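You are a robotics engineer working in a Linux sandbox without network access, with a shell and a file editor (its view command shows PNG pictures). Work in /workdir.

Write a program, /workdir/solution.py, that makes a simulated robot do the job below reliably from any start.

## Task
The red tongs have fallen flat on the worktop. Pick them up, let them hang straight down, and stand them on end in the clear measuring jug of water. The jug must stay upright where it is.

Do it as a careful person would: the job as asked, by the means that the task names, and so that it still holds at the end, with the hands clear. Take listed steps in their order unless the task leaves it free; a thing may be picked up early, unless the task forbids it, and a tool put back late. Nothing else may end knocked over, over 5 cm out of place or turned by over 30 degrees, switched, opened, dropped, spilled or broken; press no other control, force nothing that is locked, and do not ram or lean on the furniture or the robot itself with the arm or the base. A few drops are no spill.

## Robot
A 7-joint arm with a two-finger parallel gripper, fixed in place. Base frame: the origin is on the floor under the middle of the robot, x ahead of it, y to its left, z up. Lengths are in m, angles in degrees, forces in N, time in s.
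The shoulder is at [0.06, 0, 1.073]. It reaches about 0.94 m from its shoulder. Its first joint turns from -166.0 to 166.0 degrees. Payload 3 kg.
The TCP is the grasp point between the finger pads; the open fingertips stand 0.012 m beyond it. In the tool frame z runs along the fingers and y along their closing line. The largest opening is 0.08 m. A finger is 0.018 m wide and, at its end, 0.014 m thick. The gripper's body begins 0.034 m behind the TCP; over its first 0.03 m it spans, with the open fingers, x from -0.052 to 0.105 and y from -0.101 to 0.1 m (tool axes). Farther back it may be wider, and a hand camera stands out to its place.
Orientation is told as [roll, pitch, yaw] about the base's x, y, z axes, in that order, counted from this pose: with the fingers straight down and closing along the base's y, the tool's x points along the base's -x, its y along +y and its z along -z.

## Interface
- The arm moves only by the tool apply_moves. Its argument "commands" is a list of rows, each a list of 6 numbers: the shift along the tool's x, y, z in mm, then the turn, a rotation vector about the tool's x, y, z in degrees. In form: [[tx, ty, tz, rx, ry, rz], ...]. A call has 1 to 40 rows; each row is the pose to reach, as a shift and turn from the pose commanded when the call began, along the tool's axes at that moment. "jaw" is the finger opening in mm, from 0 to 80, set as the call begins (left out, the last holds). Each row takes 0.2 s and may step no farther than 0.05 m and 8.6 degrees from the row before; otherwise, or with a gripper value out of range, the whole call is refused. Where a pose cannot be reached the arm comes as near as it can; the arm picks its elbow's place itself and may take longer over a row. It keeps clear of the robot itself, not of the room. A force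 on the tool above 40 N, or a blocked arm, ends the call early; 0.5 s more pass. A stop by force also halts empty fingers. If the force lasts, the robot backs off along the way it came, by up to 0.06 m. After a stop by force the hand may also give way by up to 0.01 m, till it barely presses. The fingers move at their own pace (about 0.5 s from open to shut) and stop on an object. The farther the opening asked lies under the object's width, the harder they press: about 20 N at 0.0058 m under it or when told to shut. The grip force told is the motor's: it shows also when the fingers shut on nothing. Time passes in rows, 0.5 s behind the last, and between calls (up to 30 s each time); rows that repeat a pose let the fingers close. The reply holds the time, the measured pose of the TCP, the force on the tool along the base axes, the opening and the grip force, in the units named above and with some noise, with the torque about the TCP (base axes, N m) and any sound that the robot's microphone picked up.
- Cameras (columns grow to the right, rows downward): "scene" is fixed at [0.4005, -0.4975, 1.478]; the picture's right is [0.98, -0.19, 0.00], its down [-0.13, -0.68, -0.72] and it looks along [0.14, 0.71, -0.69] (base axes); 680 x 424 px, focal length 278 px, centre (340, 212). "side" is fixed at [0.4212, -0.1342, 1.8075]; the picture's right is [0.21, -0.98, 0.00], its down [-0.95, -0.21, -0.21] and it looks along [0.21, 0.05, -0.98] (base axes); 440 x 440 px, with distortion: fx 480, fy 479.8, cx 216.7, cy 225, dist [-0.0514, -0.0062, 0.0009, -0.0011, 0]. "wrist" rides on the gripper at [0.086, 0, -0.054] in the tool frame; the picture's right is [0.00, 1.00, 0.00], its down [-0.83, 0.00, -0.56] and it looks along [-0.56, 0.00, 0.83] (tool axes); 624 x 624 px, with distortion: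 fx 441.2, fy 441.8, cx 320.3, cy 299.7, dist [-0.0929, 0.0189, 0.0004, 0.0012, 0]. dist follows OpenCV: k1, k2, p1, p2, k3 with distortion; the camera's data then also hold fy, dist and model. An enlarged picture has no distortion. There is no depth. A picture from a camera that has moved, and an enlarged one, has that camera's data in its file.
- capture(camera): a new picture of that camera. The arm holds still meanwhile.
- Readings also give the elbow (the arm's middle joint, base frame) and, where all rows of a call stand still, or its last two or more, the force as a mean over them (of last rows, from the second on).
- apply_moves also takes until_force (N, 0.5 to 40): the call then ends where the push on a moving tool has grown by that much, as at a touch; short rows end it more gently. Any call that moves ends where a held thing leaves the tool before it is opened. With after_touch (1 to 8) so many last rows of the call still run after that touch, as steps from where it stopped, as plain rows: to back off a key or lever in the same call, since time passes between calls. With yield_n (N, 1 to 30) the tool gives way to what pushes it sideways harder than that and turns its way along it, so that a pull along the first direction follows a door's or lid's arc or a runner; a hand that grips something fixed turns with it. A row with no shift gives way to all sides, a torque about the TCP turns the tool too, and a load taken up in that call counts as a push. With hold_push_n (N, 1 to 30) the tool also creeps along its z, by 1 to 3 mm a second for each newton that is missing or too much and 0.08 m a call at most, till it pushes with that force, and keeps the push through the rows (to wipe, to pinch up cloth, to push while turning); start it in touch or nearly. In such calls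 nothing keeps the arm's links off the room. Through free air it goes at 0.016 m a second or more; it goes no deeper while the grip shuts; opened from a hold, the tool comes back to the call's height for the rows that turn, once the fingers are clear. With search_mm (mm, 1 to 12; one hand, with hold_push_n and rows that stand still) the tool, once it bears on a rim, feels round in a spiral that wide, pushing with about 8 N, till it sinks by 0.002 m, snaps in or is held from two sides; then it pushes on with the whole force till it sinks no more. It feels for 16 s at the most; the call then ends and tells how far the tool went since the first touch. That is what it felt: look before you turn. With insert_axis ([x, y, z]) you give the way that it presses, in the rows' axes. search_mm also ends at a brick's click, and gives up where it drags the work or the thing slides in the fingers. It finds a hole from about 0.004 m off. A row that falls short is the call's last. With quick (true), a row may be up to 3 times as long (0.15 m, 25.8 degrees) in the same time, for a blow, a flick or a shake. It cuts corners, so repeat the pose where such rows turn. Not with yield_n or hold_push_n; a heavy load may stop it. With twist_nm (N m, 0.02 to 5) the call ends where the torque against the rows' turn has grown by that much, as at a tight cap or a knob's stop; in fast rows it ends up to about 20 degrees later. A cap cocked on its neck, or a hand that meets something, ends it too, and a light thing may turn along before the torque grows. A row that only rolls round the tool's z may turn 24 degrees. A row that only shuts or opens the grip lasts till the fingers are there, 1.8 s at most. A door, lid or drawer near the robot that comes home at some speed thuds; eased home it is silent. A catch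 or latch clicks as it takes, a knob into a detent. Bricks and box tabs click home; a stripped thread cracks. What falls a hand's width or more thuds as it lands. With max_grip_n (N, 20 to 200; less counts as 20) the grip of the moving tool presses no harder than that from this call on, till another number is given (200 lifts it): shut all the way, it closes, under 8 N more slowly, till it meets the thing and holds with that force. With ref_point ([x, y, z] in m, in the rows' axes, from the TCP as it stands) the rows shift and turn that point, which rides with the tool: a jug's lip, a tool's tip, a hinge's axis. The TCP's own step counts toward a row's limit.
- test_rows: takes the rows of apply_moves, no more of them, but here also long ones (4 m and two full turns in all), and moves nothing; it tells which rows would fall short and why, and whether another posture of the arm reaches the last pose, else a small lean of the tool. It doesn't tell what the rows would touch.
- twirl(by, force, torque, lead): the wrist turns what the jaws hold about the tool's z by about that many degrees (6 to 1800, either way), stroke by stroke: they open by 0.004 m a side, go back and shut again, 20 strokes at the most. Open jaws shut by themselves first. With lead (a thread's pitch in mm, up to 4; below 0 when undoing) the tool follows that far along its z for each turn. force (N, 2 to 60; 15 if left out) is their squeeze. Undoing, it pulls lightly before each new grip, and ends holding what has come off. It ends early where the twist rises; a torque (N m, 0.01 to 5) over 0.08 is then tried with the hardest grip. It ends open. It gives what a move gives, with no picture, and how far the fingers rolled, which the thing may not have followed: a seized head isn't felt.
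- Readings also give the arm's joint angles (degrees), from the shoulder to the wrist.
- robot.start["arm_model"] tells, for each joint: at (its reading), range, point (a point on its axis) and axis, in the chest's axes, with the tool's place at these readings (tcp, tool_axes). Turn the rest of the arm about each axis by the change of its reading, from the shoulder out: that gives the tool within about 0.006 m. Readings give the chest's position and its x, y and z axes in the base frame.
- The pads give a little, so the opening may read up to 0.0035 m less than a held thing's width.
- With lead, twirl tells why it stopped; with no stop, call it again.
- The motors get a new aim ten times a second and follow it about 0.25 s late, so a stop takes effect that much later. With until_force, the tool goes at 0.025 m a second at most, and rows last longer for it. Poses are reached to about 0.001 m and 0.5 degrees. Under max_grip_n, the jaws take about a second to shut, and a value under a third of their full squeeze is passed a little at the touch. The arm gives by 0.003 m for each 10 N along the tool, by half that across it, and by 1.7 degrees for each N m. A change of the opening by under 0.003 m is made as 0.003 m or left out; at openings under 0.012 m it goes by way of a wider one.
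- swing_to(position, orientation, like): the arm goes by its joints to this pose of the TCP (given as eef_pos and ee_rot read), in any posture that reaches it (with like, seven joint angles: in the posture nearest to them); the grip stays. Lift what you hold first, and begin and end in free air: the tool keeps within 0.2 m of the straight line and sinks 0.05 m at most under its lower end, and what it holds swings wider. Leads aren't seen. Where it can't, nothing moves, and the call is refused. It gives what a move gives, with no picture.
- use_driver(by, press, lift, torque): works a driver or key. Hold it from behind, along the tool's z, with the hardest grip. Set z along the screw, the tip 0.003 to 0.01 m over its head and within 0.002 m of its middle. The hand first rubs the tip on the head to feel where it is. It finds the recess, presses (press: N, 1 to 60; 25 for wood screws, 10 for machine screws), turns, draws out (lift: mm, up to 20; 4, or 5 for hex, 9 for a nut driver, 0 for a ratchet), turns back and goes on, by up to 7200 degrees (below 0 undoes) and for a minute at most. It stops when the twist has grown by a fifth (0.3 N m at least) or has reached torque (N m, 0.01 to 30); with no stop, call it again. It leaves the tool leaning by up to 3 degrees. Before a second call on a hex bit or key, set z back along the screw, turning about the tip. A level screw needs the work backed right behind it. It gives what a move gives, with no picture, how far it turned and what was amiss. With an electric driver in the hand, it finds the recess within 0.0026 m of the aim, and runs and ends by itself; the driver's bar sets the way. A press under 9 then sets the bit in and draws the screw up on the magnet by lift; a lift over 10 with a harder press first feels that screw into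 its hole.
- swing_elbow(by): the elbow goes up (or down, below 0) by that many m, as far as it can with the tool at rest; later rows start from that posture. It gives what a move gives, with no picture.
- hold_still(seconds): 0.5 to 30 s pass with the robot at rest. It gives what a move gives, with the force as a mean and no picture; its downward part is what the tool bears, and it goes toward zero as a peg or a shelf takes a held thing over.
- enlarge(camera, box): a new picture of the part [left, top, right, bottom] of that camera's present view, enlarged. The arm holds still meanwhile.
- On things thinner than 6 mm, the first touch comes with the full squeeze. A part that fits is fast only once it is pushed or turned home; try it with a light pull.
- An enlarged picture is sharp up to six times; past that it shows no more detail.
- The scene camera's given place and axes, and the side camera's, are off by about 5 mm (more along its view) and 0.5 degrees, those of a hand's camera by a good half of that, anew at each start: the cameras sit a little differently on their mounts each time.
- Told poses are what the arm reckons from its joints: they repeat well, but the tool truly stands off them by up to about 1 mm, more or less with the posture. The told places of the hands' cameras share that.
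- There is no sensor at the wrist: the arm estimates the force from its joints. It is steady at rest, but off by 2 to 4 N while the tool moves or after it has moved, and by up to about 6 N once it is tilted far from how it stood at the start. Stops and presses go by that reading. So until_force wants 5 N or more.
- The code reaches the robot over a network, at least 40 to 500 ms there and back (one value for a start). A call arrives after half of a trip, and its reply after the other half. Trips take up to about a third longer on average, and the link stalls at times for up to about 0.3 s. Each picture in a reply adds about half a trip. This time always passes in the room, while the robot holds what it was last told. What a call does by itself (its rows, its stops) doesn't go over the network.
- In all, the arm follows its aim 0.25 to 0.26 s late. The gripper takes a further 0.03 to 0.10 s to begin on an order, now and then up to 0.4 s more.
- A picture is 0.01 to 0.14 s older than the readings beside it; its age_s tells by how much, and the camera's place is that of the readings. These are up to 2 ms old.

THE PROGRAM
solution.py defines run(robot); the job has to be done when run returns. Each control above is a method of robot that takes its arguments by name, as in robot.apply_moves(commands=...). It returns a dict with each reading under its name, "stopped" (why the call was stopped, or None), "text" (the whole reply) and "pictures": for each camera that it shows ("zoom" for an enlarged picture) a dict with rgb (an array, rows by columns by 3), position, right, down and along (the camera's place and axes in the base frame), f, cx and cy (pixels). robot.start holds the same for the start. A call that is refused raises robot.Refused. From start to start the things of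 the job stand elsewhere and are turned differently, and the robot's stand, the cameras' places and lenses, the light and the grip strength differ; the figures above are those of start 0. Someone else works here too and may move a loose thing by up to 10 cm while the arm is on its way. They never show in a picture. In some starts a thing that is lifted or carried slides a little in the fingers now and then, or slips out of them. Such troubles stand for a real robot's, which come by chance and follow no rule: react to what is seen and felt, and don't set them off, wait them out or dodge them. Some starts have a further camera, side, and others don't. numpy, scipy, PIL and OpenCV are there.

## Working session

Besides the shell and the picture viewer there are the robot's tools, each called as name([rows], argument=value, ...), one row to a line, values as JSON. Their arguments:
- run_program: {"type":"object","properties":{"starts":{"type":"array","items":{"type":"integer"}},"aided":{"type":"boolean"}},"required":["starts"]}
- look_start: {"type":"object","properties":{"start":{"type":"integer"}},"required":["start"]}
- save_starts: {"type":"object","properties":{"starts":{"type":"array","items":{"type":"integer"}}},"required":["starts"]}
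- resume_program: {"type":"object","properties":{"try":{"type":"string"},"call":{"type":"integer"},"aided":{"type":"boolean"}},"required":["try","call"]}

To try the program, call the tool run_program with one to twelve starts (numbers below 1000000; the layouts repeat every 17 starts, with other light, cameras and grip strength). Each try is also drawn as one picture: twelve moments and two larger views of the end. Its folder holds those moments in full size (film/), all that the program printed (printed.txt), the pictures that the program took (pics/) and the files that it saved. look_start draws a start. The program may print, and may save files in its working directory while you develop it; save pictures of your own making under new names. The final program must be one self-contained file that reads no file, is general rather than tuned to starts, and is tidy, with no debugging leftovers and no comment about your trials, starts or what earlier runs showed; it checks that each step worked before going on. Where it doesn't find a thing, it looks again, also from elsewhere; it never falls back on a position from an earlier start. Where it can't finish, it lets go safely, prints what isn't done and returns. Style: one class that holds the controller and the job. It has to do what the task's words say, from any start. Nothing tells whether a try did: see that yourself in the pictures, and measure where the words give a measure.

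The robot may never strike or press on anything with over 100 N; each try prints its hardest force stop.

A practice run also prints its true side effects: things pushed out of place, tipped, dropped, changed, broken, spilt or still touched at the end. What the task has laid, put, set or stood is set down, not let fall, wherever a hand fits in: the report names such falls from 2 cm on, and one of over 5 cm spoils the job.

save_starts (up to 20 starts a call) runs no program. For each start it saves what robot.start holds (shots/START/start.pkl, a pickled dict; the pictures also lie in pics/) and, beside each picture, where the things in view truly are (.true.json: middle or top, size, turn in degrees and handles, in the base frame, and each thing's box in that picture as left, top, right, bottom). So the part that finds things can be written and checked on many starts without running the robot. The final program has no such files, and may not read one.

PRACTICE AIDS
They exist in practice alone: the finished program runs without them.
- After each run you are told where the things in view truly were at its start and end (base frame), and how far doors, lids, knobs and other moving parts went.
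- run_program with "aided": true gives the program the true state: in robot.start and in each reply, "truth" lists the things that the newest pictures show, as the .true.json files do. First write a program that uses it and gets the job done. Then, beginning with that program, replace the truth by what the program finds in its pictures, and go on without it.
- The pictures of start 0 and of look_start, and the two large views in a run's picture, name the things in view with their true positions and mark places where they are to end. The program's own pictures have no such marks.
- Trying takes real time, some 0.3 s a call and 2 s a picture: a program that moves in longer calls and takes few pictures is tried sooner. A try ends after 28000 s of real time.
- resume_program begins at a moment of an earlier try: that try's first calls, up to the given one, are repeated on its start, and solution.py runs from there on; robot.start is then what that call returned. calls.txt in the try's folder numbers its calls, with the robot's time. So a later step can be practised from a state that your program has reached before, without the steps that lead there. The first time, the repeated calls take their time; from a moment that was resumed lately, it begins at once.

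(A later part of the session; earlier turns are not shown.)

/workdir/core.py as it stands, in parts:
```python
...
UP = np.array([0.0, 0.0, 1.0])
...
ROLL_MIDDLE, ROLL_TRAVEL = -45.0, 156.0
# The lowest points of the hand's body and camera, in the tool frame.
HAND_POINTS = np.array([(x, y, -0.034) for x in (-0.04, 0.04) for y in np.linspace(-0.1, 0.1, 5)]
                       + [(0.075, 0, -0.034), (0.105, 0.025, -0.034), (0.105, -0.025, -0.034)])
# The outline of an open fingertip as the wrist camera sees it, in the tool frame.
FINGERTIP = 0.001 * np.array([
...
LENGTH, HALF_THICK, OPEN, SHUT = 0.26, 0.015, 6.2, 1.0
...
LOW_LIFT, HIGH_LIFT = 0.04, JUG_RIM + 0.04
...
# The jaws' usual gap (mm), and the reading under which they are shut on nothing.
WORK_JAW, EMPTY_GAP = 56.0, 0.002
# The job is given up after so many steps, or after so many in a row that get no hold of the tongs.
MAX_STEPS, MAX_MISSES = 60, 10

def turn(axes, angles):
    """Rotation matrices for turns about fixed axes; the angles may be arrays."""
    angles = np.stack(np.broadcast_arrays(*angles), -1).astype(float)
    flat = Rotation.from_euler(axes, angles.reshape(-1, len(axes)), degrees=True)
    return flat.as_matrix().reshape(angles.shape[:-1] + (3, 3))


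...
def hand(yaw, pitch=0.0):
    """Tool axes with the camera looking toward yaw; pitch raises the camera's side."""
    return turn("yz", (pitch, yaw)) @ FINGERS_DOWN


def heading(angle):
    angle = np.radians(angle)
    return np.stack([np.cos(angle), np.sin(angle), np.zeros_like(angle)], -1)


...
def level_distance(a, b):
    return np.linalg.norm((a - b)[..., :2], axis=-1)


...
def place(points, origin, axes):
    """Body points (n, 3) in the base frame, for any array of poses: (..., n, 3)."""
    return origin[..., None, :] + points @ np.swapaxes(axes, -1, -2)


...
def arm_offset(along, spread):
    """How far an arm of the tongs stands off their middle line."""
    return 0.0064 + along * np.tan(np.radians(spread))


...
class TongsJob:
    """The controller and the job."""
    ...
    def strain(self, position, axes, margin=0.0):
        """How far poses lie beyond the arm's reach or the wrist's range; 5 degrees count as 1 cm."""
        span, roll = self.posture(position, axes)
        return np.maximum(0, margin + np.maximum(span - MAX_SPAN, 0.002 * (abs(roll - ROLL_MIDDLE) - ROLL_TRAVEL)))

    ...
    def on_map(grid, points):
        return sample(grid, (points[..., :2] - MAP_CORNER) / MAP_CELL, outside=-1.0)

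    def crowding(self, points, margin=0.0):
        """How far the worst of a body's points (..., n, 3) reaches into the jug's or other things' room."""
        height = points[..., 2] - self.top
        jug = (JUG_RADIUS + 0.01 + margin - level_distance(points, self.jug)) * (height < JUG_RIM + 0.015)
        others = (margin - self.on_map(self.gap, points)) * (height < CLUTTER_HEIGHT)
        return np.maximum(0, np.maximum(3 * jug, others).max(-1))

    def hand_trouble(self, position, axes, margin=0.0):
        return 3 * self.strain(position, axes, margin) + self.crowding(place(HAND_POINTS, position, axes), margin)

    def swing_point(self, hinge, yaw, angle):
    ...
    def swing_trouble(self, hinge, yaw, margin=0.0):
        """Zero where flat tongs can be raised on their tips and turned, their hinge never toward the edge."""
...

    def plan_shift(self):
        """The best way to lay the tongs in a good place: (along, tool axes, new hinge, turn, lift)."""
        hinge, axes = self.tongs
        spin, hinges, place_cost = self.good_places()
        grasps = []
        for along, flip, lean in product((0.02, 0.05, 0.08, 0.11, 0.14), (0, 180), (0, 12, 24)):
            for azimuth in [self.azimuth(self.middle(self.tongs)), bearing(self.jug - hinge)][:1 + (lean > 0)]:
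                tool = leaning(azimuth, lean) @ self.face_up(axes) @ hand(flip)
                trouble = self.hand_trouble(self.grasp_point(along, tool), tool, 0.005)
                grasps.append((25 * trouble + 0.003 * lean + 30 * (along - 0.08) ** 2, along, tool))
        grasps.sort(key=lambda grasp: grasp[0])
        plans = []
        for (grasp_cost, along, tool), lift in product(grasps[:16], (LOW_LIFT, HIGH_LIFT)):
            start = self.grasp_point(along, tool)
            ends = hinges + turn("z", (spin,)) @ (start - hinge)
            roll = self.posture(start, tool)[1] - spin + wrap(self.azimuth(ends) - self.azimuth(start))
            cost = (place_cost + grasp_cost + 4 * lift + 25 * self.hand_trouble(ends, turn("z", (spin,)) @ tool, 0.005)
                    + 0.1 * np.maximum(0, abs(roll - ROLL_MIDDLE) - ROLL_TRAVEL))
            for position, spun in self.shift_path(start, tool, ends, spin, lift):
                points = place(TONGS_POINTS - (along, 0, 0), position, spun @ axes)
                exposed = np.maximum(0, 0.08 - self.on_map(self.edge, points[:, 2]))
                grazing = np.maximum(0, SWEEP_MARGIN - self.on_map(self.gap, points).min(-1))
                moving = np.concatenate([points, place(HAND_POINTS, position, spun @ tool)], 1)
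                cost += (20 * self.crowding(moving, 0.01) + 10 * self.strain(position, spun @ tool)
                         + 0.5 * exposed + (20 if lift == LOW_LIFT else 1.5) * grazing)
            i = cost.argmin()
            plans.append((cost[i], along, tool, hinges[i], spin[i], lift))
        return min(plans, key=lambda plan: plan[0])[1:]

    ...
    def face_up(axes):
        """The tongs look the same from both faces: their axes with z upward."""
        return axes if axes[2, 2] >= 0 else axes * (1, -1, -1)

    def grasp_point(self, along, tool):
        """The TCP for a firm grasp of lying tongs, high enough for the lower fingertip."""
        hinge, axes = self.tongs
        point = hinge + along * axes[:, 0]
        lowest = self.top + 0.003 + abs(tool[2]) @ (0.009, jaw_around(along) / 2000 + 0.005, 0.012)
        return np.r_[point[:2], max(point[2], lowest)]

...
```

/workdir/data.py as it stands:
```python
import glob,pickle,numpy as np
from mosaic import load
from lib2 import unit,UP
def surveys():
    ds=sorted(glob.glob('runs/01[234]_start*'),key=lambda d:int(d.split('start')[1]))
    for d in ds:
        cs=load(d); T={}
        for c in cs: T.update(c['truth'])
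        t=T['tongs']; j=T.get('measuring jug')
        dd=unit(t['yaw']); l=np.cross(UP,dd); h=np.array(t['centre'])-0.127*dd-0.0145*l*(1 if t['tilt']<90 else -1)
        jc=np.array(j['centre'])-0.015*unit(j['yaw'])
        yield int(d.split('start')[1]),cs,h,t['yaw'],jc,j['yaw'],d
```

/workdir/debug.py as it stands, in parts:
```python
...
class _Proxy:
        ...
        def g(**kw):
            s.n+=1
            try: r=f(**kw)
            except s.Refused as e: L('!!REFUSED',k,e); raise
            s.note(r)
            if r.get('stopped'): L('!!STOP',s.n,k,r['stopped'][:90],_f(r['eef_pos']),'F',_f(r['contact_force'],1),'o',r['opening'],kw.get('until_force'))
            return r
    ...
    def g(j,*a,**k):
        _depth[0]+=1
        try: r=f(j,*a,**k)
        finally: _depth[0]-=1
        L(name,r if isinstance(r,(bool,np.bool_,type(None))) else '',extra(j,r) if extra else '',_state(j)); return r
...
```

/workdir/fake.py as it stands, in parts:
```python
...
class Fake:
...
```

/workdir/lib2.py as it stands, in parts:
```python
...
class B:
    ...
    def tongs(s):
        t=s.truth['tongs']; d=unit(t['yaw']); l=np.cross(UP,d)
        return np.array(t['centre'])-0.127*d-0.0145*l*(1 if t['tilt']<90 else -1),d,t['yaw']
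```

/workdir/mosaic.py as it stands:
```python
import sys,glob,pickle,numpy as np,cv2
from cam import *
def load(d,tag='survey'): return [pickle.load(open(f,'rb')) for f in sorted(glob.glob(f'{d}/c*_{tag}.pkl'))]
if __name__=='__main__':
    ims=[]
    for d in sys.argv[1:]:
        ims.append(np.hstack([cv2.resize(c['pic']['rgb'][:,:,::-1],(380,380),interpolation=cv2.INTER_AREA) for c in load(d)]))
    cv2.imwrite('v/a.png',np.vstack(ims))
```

```bash
cd /workdir; cp core.py solution.py; d=$(ls -d runs/044*); echo $d; grep -v '^ *fit\|jug?\|back_off\|shift_tongs None' $d/log.txt | sed 's/stopped in row \([0-9]*\).*\[\(.*\)\] F/row \1 [\2] F/' | cut -c1-200 | head -40
```

```text
runs/044_start17000
  find_tongs True h[0.8294 -0.3897 0.9158] e1[0.01 1.00 0.01] e3z1.00 yaw89.2 #33 t475 o79.6 g0 p[0.710 -0.348 1.287] q[1 80 -0 -180] T[0.815 -0.263 0.915] y89 tl0 z0.9
survey True top0.900921427690915 jug[ 0.61565096 -0.28622212  0.90092143] #33 t475 o79.6 g0 p[0.710 -0.348 1.287] q[1 80 -0 -180] T[0.815 -0.263 0.915] y89 tl0 z0.9
  plan_shift  along0.11 tz-0.91 to[0.811 -0.143 0.916] spin20 lift0.185 #33 t475 o79.6 g0 p[0.710 -0.348 1.287] q[1 80 -0 -180] T[0.815 -0.263 0.915] y89 tl0 z0.9
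    tongs_stayed True h[0.8290 -0.3917 0.9158] e1[0.01 1.00 0.01] e3z1.00 yaw89.2 #39 t488 o68.5 g0 p[0.831 -0.279 1.091] q[1 66 1 -110] T[0.815 -0.263 0.915] y89 tl0 z0.9
    !!JUG moved [0.632, -0.286, 0.972] [0.629, -0.286, 0.972] 0
    !!STOP 40 apply_moves row 4 [0.831 -0.281 1.010] F [-0.4 2.2 0.3] o 0.0685 9
  reach_down False  #40 t494 o68.5 g0 p[0.831 -0.281 1.010] q[1 72 1 -110] T[0.815 -0.263 0.915] y89 tl0 z0.9
find_tongs True h[0.8292 -0.3899 0.9158] e1[0.01 1.00 0.01] e3z1.00 yaw89.2 #49 t506 o68.5 g0 p[0.786 -0.134 1.289] q[15 80 -6 -177] T[0.815 -0.263 0.915] y89 tl0 z0.9
  plan_shift  along0.08 tz-0.91 to[0.810 -0.143 0.916] spin20 lift0.185 #49 t506 o68.5 g0 p[0.786 -0.134 1.289] q[15 80 -6 -177] T[0.815 -0.263 0.915] y89 tl0 z0.9
    tongs_stayed True h[0.8288 -0.3915 0.9158] e1[0.02 1.00 0.01] e3z1.00 yaw89.1 #55 t518 o62.6 g0 p[0.830 -0.309 1.090] q[2 61 0 -112] T[0.815 -0.263 0.915] y89 tl0 z0.9
    !!STOP 56 apply_moves row 4 [0.830 -0.312 0.995] F [-0.2 1.1 -0.5] o 0.0626 9
  reach_down False  #56 t524 o62.6 g0 p[0.830 -0.312 0.995] q[3 69 0 -112] T[0.815 -0.263 0.915] y89 tl0 z0.9
find_tongs True h[0.8291 -0.3895 0.9171] e1[0.01 1.00 0.01] e3z1.00 yaw89.2 #65 t536 o62.6 g0 p[0.784 -0.133 1.288] q[17 80 -6 -177] T[0.815 -0.263 0.915] y89 tl0 z0.9
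  plan_shift  along0.08 tz-0.91 to[0.810 -0.143 0.916] spin20 lift0.185 #65 t536 o62.6 g0 p[0.784 -0.133 1.288] q[17 80 -6 -177] T[0.815 -0.263 0.915] y89 tl0 z0.9
    tongs_stayed True h[0.8267 -0.3882 0.9171] e1[0.02 1.00 0.01] e3z1.00 yaw89.1 #71 t552 o62.6 g0 p[0.830 -0.309 1.090] q[-1 61 3 68] T[0.815 -0.263 0.915] y89 tl0 z0.9
    !!JUG moved [0.628, -0.285, 0.972] [0.624, -0.285, 0.972] 0
    tongs_stayed True h[0.8273 -0.3877 0.9171] e1[0.01 1.00 0.01] e3z1.00 yaw89.2 #74 t559 o62.6 g0 p[0.829 -0.308 0.986] q[-2 70 4 67] T[0.815 -0.263 0.915] y89 tl0 z0.9
    !!JUG moved [0.624, -0.285, 0.972] [0.616, -0.284, 0.973] 0
    !!SHORT [0.828 -0.308 0.930] #75 t563 o62.6 g0 p[0.831 -0.308 0.940] q[-2 72 5 66] T[0.815 -0.263 0.915] y89 tl0 z0.9 [-20.7, 49.1, -1.7, 71.8, 4.6, 34.5, 66.3] []
  reach_down False  #75 t563 o62.6 g0 p[0.831 -0.308 0.940] q[-2 72 5 66] T[0.815 -0.263 0.915] y89 tl0 z0.9
  !!JUG moved [0.616, -0.284, 0.973] [0.602, -0.279, 0.972] 0
find_tongs True h[0.8295 -0.3897 0.9162] e1[0.01 1.00 0.01] e3z1.00 yaw89.2 #84 t580 o62.6 g0 p[0.783 -0.130 1.287] q[18 80 -6 -176] T[0.815 -0.263 0.915] y89 tl0 z0.9
  plan_shift  along0.08 tz-0.91 to[0.811 -0.143 0.916] spin20 lift0.185 #84 t580 o62.6 g0 p[0.783 -0.130 1.287] q[18 80 -6 -176] T[0.815 -0.263 0.915] y89 tl0 z0.9
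    tongs_stayed True h[0.8268 -0.3889 0.9162] e1[0.02 1.00 0.01] e3z1.00 yaw89.1 #90 t596 o62.6 g0 p[0.831 -0.309 1.090] q[-3 61 5 67] T[0.815 -0.263 0.915] y89 tl0 z0.9
    tongs_stayed True h[0.8274 -0.3885 0.9162] e1[0.01 1.00 0.01] e3z1.00 yaw89.2 #93 t603 o62.6 g0 p[0.829 -0.308 0.985] q[-1 71 3 67] T[0.815 -0.263 0.915] y89 tl0 z0.9
    tongs_stayed True h[0.8275 -0.3875 0.9162] e1[0.01 1.00 0.01] e3z1.00 yaw89.2 #96 t607 o62.6 g0 p[0.830 -0.308 0.934] q[-1 72 4 66] T[0.815 -0.263 0.915] y89 tl0 z0.9
  reach_down True  #97 t609 o62.6 g0 p[0.830 -0.308 0.934] q[-1 72 4 66] T[0.815 -0.263 0.915] y89 tl0 z0.9
find_tongs True h[0.8585 -0.3883 0.9163] e1[-0.05 1.00 0.01] e3z1.00 yaw92.8 #109 t630 o56.4 g0 p[0.782 -0.130 1.288] q[20 81 -7 -176] T[0.837 -0.263 0.915] y93 tl0 z0.9
  plan_shift  along0.11 tz-0.91 to[0.818 -0.169 0.916] spin30 lift0.185 #109 t630 o56.4 g0 p[0.782 -0.130 1.288] q[20 81 -7 -176] T[0.837 -0.263 0.915] y93 tl0 z0.9
    tongs_stayed True h[0.8558 -0.3880 0.9163] e1[-0.05 1.00 0.01] e3z1.00 yaw92.6 #115 t647 o68.3 g0 p[0.853 -0.278 1.091] q[-3 55 4 66] T[0.837 -0.263 0.915] y93 tl0 z0.9
    tongs_stayed True h[0.8561 -0.3878 0.9163] e1[-0.05 1.00 0.01] e3z1.00 yaw92.7 #118 t654 o68.3 g0 p[0.850 -0.278 0.986] q[-1 66 2 66] T[0.837 -0.263 0.915] y93 tl0 z0.9
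    tongs_stayed True h[0.8559 -0.3856 0.9163] e1[-0.04 1.00 0.01] e3z1.00 yaw92.6 #121 t659 o68.3 g0 p[0.850 -0.278 0.931] q[-1 68 3 66] T[0.837 -0.263 0.915] y93 tl0 z0.9
  reach_down True  #122 t660 o68.3 g0 p[0.850 -0.275 0.931] q[-1 68 3 66] T[0.837 -0.263 0.915] y93 tl0 z0.9
find_tongs True h[0.8375 -0.1593 0.9167] e1[-0.48 0.88 0.00] e3z1.00 yaw118.4 #137 t695 o69.2 g0 p[0.675 0.036 1.288] q[3 109 1 -180] T[0.764 -0.055 0.915] y118 tl0 z0.9
    tongs_stayed True h[0.8382 -0.1609 0.9167] e1[-0.47 0.88 0.00] e3z1.00 yaw118.2 #143 t706 o56.1 g0 p[0.801 -0.138 1.086] q[1 53 -1 -129] T[0.764 -0.055 0.915] y118 tl0 z0.9
    tongs_stayed True h[0.8382 -0.1612 0.9167] e1[-0.47 0.88 0.00] e3z1.00 yaw118.2 #146 t713 o56.1 g0 p[0.825 -0.144 0.981] q[2 54 -1 -129] T[0.764 -0.055 0.915] y118 tl0 z0.9
    tongs_stayed True h[0.8379 -0.1614 0.9167] e1[-0.47 0.88 0.00] e3z1.00 yaw118.1 #149 t717 o56.1 g0 p[0.829 -0.145 0.926] q[2 56 -1 -128] T[0.764 -0.055 0.915] y118 tl0 z0.9
  reach_down True  #150 t719 o56.1 g0 p[0.829 -0.145 0.926] q[2 56 -1 -128] T[0.764 -0.055 0.915] y118 tl0 z0.9
  pinch #152 t722 o20.9 g11 p[0.829 -0.145 0.926] q[2 55 -1 -128] T[0.765 -0.054 0.915] y118 tl0 z0.9
  measure_grip True a60.5 s11.3 off-1.4 y0.0 side-0.9 tips[0.720 0.067 0.908] tilt29.5 #157 t731 o17.5 g21 p[0.775 -0.044 1.124] q[4 65 -2 -121] T[0.741 0.007 1.024] y110 tl60 z0.9
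```

```bash
cd /workdir; cp core.py core_v4.py; cat > t14.py <<'EOF'
# hand clearance to the true jug for the planner's grasp, for tongs that toppled from beside the jug
from data import *
from fake import *
import sys,core
from collections import Counter
rng=np.random.default_rng(int(sys.argv[1])); N=int(sys.argv[2]); verbose=len(sys.argv)>3
DT=np.array([(x,s*arm_offset(max(x,0),OPEN),0) for x in np.linspace(-.02,.26,15) for s in(1,-1)])
DH=np.array([(x,y,z) for x in(-.032,0,.032) for y in np.linspace(-.1,.1,11) for z in(-.037,-.06,-.09)]+[(.07,0,-.04),(.1,.025,-.04),(.1,-.025,-.04),(.1,.025,-.08),(.1,-.025,-.08)]
  +[(.045*np.cos(a),.045*np.sin(a),z) for a in np.arange(0,6.28,.5) for z in(-.11,-.15)])
res=[];AL=[]
for n,top,room,edge,gap,jug,h,yaw,jy in pickle.load(open('maps.pkl','rb')):
    job=TongsJob(Fake(n)); job.top,job.room,job.edge,job.gap,job.jug=top,room,edge,gap,jug
    def jd(P):
        P=P[P[:,2]<top+0.15]
        if not len(P): return 1
        q=(P-jug)[:,:2]; u=heading(jy)[:2]; t=np.clip(q@u,0,0.095); hd=np.linalg.norm(q-t[:,None]*u,axis=1)-0.009
        return min((np.hypot(*q.T)-0.06).min(),hd[P[:,2]<top+0.135].min(initial=1))
    k=0
    while k<N:
        tips=jug+rng.uniform(0.09,0.26)*heading(rng.uniform(0,360)); y=rng.uniform(0,360)
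        hh=tips-LENGTH*heading(y); hh[2]=top+.015; A=turn('z',(y,)); P=place(DT,hh,A); m=hh+0.12*A[:,0]
        if jd(P)<0.002 or job.on_map(gap,P).min()<-0.005 or job.on_map(edge,m[None])[0]<0.03 or job.on_map(edge,tips[None])[0]<0.08 or level_distance(tips,job.shoulder)>0.82 or level_distance(m,jug)>0.24: continue
        k+=1; job.tongs=hh,A; job.slack=0
        if job.swing_trouble(hh,y)<=0.002: continue
        along,tool,nh,spin,lift=job.plan_shift(); st=job.grasp_point(along,tool)
        c=min(jd(place(DH,st+z*UP,tool)) for z in(0,.03,.06,.09)); s=float(job.strain(st,tool))
        res.append((c,s)); AL.append((round(float(along),2),lift,int(round(np.degrees(np.arccos(min(1,-tool[2,2])))))))
        if verbose and (c<0 or s>0.012): print(n,f'dj {level_distance(m,jug):.2f} r {level_distance(m,job.shoulder):.2f} clear0 {jd(P):.3f} hand {c:.3f} strain {s:.3f}',AL[-1])
r=np.array(res); print(len(r),'touch',(r[:,0]<0).sum(),'deep',(r[:,0]<-0.01).sum(),'strain',(r[:,1]>0.012).sum(),'either',((r[:,0]<0)|(r[:,1]>0.012)).sum())
print([sorted(Counter(a[i] for a in AL).items()) for i in range(3)])
EOF
head -12 data.py | grep import; cat fake.py | head -8; time python t14.py 1 10 v
```

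```text
import glob,pickle,numpy as np
from mosaic import load
from lib2 import unit,UP
import numpy as np, pickle
import core
from core import *
from scipy.spatial.transform import Rotation
class Fake:
    def __init__(s,n): s.start=pickle.load(open(f'shots/{n%17}/start.pkl','rb'))
    def capture(s,camera): return {'pictures':{'wrist':s.pic}}
def mkview(job,c):
0 dj 0.13 r 0.76 clear0 0.021 hand -0.024 strain 0.000 (0.02, 0.185, 12)
2 dj 0.10 r 0.76 clear0 0.020 hand -0.007 strain 0.000 (0.02, 0.185, 24)
2 dj 0.13 r 0.78 clear0 0.053 hand -0.030 strain 0.000 (0.14, 0.185, 24)
2 dj 0.11 r 0.74 clear0 0.034 hand -0.016 strain 0.000 (0.02, 0.185, 24)
3 dj 0.10 r 0.76 clear0 0.017 hand -0.018 strain 0.000 (0.02, 0.185, 24)
3 dj 0.09 r 0.75 clear0 0.013 hand -0.014 strain 0.000 (0.02, 0.185, 24)
4 dj 0.16 r 0.87 clear0 0.077 hand -0.021 strain 0.000 (0.14, 0.185, 24)
4 dj 0.20 r 0.89 clear0 0.035 hand 0.046 strain 0.038 (0.11, 0.185, 24)
5 dj 0.12 r 0.82 clear0 0.042 hand -0.018 strain 0.000 (0.02, 0.185, 24)
6 dj 0.22 r 0.92 clear0 0.087 hand 0.022 strain 0.039 (0.14, 0.185, 24)
6 dj 0.22 r 0.90 clear0 0.049 hand 0.039 strain 0.014 (0.14, 0.185, 24)
6 dj 0.14 r 0.83 clear0 0.062 hand -0.039 strain 0.000 (0.11, 0.185, 24)
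6 dj 0.14 r 0.81 clear0 0.056 hand -0.039 strain 0.000 (0.11, 0.185, 24)
7 dj 0.12 r 0.68 clear0 0.041 hand -0.008 strain 0.000 (0.02, 0.185, 24)
9 dj 0.23 r 0.90 clear0 0.033 hand 0.036 strain 0.018 (0.14, 0.185, 24)
9 dj 0.24 r 0.92 clear0 0.013 hand 0.052 strain 0.037 (0.14, 0.185, 24)
9 dj 0.11 r 0.67 clear0 0.002 hand -0.005 strain 0.000 (0.14, 0.185, 0)
9 dj 0.21 r 0.93 clear0 0.012 hand 0.035 strain 0.047 (0.14, 0.185, 24)
10 dj 0.10 r 0.76 clear0 0.025 hand -0.056 strain 0.000 (0.08, 0.185, 24)
11 dj 0.12 r 0.63 clear0 0.004 hand -0.003 strain 0.000 (0.02, 0.04, 24)
11 dj 0.14 r 0.60 clear0 0.036 hand -0.006 strain 0.000 (0.14, 0.04, 24)
11 dj 0.10 r 0.68 clear0 0.020 hand -0.020 strain 0.000 (0.02, 0.185, 24)
12 dj 0.15 r 0.82 clear0 0.054 hand -0.021 strain 0.000 (0.11, 0.04, 24)
12 dj 0.21 r 0.94 clear0 0.049 hand 0.024 strain 0.054 (0.14, 0.185, 24)
14 dj 0.13 r 0.82 clear0 0.048 hand -0.024 strain 0.000 (0.11, 0.185, 24)
15 dj 0.12 r 0.75 clear0 0.033 hand -0.004 strain 0.000 (0.02, 0.185, 24)
15 dj 0.15 r 0.77 clear0 0.023 hand -0.019 strain 0.000 (0.14, 0.185, 24)
15 dj 0.14 r 0.72 clear0 0.017 hand -0.002 strain 0.000 (0.14, 0.04, 12)
16 dj 0.09 r 0.72 clear0 0.007 hand -0.030 strain 0.000 (0.02, 0.185, 24)
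16 dj 0.11 r 0.74 clear0 0.021 hand -0.014 strain 0.000 (0.14, 0.185, 0)
16 dj 0.11 r 0.69 clear0 0.020 hand -0.024 strain 0.000 (0.14, 0.04, 24)
170 touch 24 deep 17 strain 7 either 31
[[(0.02, 59), (0.05, 31), (0.08, 44), (0.11, 10), (0.14, 26)], [(0.04, 76), (0.185, 94)], [(0, 53), (12, 26), (24, 91)]]
real	7m7.185s
user	6m49.083s
sys	0m14.780s
```

```bash
cd /workdir; python - <<'EOF'
s=open('core.py').read()
def rep(a,b):
    global s
    assert s.count(a)==1,(s.count(a),a)
    s=s.replace(a,b)
rep('''# The lowest points of the hand's body and camera, in the tool frame.
HAND_POINTS = np.array([(x, y, -0.034) for x in (-0.04, 0.04) for y in np.linspace(-0.1, 0.1, 5)]
                       + [(0.075, 0, -0.034), (0.105, 0.025, -0.034), (0.105, -0.025, -0.034)])
''','''# The outermost points of the hand's body and camera, in the tool frame.
HAND_POINTS = np.array([*product((-0.04, 0.04), np.linspace(-0.1, 0.1, 5), (-0.034, -0.09)),
                        *product((0.105,), (-0.025, 0.025), (-0.034, -0.08)), (0.075, 0, -0.034)])
''')
rep('''        return 3 * self.strain(position, axes, margin) + self.crowding(place(HAND_POINTS, position, axes), margin)
''','''        """Zero for poses of the hand that are in reach and clear of the worktop and all things on it."""
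        points = place(HAND_POINTS, position, axes)
        too_low = np.maximum(0, self.top + 0.02 - points[..., 2].min(-1))
        return 3 * self.strain(position, axes, margin) + self.crowding(points, margin) + 20 * too_low
''')
a=s.index('        grasps = []\n        for along, flip, lean'); b=s.index('        plans = []\n')
s=s[:a]+s[b:]
rep('''product(grasps[:16], (LOW_LIFT, HIGH_LIFT))''','''product(self.good_grasps(), (LOW_LIFT, HIGH_LIFT))''')
rep('''    def plan_shift(self):''','''    def good_grasps(self):
        """Grasps along the lying tongs, each with the hand's best lean: (cost, along, tool axes)."""
        roll, pitch = np.mgrid[-24:25:12, -36:37:12].reshape(2, -1)
        for along, flip in product(ALONGS, (0, 180)):
            tools = self.face_up(self.tongs[1]) @ turn("yx", (pitch, roll)) @ hand(flip)
            points = np.array([self.grasp_point(along, tool) for tool in tools])
            cost = 25 * self.hand_trouble(points, tools, 0.005) + 0.003 * np.hypot(roll, pitch)
            yield cost.min() + 30 * (along - 0.08) ** 2, along, tools[cost.argmin()]

    def plan_shift(self):''')
rep('''WORK_JAW, EMPTY_GAP = 56.0, 0.002
''','''WORK_JAW, EMPTY_GAP = 56.0, 0.002
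ALONGS = (0.02, 0.05, 0.08, 0.11, 0.14, 0.18, 0.22)
''')
open('core.py','w').write(s)
t=open('t14.py').read()
t=t.replace("along,tool,nh,spin,lift=job.plan_shift();","_,along,tool=min(job.good_grasps(),key=lambda g:g[0]); lift=0;")
t=t.replace("res=[];AL=[]","res=[];AL=[]\nimport os\nif 'AL' in os.environ: core.ALONGS=eval(os.environ['AL'])")
open('t15.py','w').write(t)
EOF
time (for a in "(.02,.05,.08,.11,.14)" "(.02,.05,.08,.11,.14,.18)" "(.02,.05,.08,.11,.14,.18,.22)" "(0.0,.02,.05,.08,.11,.14,.18,.22,.24)"; do AL=$a python t15.py 1 40; done)
```

```text
679 touch 65 deep 34 strain 53 either 112
[[(0.02, 206), (0.05, 101), (0.08, 207), (0.11, 49), (0.14, 116)], [(0, 679)], [(0, 223), (12, 59), (17, 131), (24, 71), (27, 21), (36, 174)]]
679 touch 39 deep 22 strain 43 either 81
[[(0.02, 195), (0.05, 99), (0.08, 197), (0.11, 33), (0.14, 29), (0.18, 126)], [(0, 679)], [(0, 222), (12, 59), (17, 132), (24, 61), (27, 45), (36, 160)]]
679 touch 23 deep 16 strain 42 either 65
[[(0.02, 177), (0.05, 99), (0.08, 197), (0.11, 27), (0.14, 21), (0.18, 22), (0.22, 136)], [(0, 679)], [(0, 230), (12, 65), (17, 135), (24, 67), (27, 42), (36, 140)]]
679 touch 12 deep 9 strain 41 either 53
[[(0.0, 114), (0.02, 64), (0.05, 97), (0.08, 197), (0.11, 27), (0.14, 19), (0.18, 14), (0.22, 50), (0.24, 97)], [(0, 679)], [(0, 243), (12, 82), (17, 136), (24, 60), (27, 40), (36, 118)]]
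real	0m30.416s
user	0m30.690s
sys	0m0.303s
```

```bash
cd /workdir; AL="(0.0,.02,.05,.08,.11,.14,.18,.22,.24)" python t15.py 1 14 v | cut -c1-100
```

```text
2 dj 0.18 r 0.84 clear0 0.023 hand 0.070 strain 0.023 (0.05, 0, 36)
2 dj 0.18 r 0.84 clear0 0.021 hand 0.071 strain 0.023 (0.05, 0, 36)
4 dj 0.19 r 0.92 clear0 0.004 hand 0.049 strain 0.071 (0.08, 0, 36)
5 dj 0.17 r 0.87 clear0 0.037 hand -0.021 strain 0.000 (0.22, 0, 27)
6 dj 0.21 r 0.93 clear0 0.037 hand 0.046 strain 0.061 (0.11, 0, 36)
6 dj 0.21 r 0.94 clear0 0.022 hand 0.050 strain 0.060 (0.11, 0, 36)
6 dj 0.17 r 0.90 clear0 0.005 hand 0.058 strain 0.078 (0.05, 0, 36)
9 dj 0.21 r 0.90 clear0 0.008 hand 0.023 strain 0.016 (0.11, 0, 36)
9 dj 0.22 r 0.90 clear0 0.015 hand 0.048 strain 0.019 (0.11, 0, 36)
9 dj 0.19 r 0.89 clear0 0.046 hand -0.011 strain 0.000 (0.24, 0, 17)
9 dj 0.22 r 0.91 clear0 0.038 hand -0.007 strain 0.000 (0.24, 0, 12)
10 dj 0.24 r 0.93 clear0 0.041 hand 0.049 strain 0.018 (0.14, 0, 36)
12 dj 0.14 r 0.87 clear0 0.027 hand -0.035 strain 0.000 (0.18, 0, 17)
15 dj 0.22 r 0.85 clear0 0.080 hand 0.017 strain 0.013 (0.08, 0, 36)
238 touch 4 deep 3 strain 10 either 14
[[(0.0, 36), (0.02, 22), (0.05, 38), (0.08, 61), (0.11, 20), (0.14, 2), (0.18, 5), (0.22, 17), (0.24
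```

```bash
cd /workdir; ls; md5sum solution.py core.py core_v4.py; wc -l core.py; diff core_v4.py core.py
```

```text
body.py
cam.py
core.py
core_v1.py
core_v2.py
core_v3.py
core_v4.py
data.py
debug.py
drop.py
fake.py
lib.py
lib2.py
m.py
maps.pkl
mont.py
mosaic.py
per.py
pics
pin.py
pin2.py
rep.py
runs
shots
sm.py
solution.py
start0
t1.py
t10.py
t11.py
t12.py
t13.py
t14.py
t15.py
t2.py
t3.py
t4.py
t5.py
t6.py
t6b.py
t7.py
t8.py
t9.py
t_cal.py
v
a9b77c74ce2e3498d43c32aefc9ed7c5  solution.py
a1190548f4f8a977b88efc5a54ab2aba  core.py
a9b77c74ce2e3498d43c32aefc9ed7c5  core_v4.py
1036 core.py
26,28c26,28
< # The lowest points of the hand's body and camera, in the tool frame.
< HAND_POINTS = np.array([(x, y, -0.034) for x in (-0.04, 0.04) for y in np.linspace(-0.1, 0.1, 5)]
<                        + [(0.075, 0, -0.034), (0.105, 0.025, -0.034), (0.105, -0.025, -0.034)])
---
> # The outermost points of the hand's body and camera, in the tool frame.
> HAND_POINTS = np.array([*product((-0.04, 0.04), np.linspace(-0.1, 0.1, 5), (-0.034, -0.09)),
>                         *product((0.105,), (-0.025, 0.025), (-0.034, -0.08)), (0.075, 0, -0.034)])
63a64
> ALONGS = (0.02, 0.05, 0.08, 0.11, 0.14, 0.18, 0.22)
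651c652,655
<         return 3 * self.strain(position, axes, margin) + self.crowding(place(HAND_POINTS, position, axes), margin)
---
>         """Zero for poses of the hand that are in reach and clear of the worktop and all things on it."""
>         points = place(HAND_POINTS, position, axes)
>         too_low = np.maximum(0, self.top + 0.02 - points[..., 2].min(-1))
>         return 3 * self.strain(position, axes, margin) + self.crowding(points, margin) + 20 * too_low
691a696,704
>     def good_grasps(self):
>         """Grasps along the lying tongs, each with the hand's best lean: (cost, along, tool axes)."""
>         roll, pitch = np.mgrid[-24:25:12, -36:37:12].reshape(2, -1)
>         for along, flip in product(ALONGS, (0, 180)):
>             tools = self.face_up(self.tongs[1]) @ turn("yx", (pitch, roll)) @ hand(flip)
>             points = np.array([self.grasp_point(along, tool) for tool in tools])
>             cost = 25 * self.hand_trouble(points, tools, 0.005) + 0.003 * np.hypot(roll, pitch)
>             yield cost.min() + 30 * (along - 0.08) ** 2, along, tools[cost.argmin()]
> 
696,702d708
<         grasps = []
<         for along, flip, lean in product((0.02, 0.05, 0.08, 0.11, 0.14), (0, 180), (0, 12, 24)):
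<             for azimuth in [self.azimuth(self.middle(self.tongs)), bearing(self.jug - hinge)][:1 + (lean > 0)]:
<                 tool = leaning(azimuth, lean) @ self.face_up(axes) @ hand(flip)
<                 trouble = self.hand_trouble(self.grasp_point(along, tool), tool, 0.005)
<                 grasps.append((25 * trouble + 0.003 * lean + 30 * (along - 0.08) ** 2, along, tool))
<         grasps.sort(key=lambda grasp: grasp[0])
704c710
<         for (grasp_cost, along, tool), lift in product(grasps[:16], (LOW_LIFT, HIGH_LIFT)):
---
>         for (grasp_cost, along, tool), lift in product(self.good_grasps(), (LOW_LIFT, HIGH_LIFT)):
```

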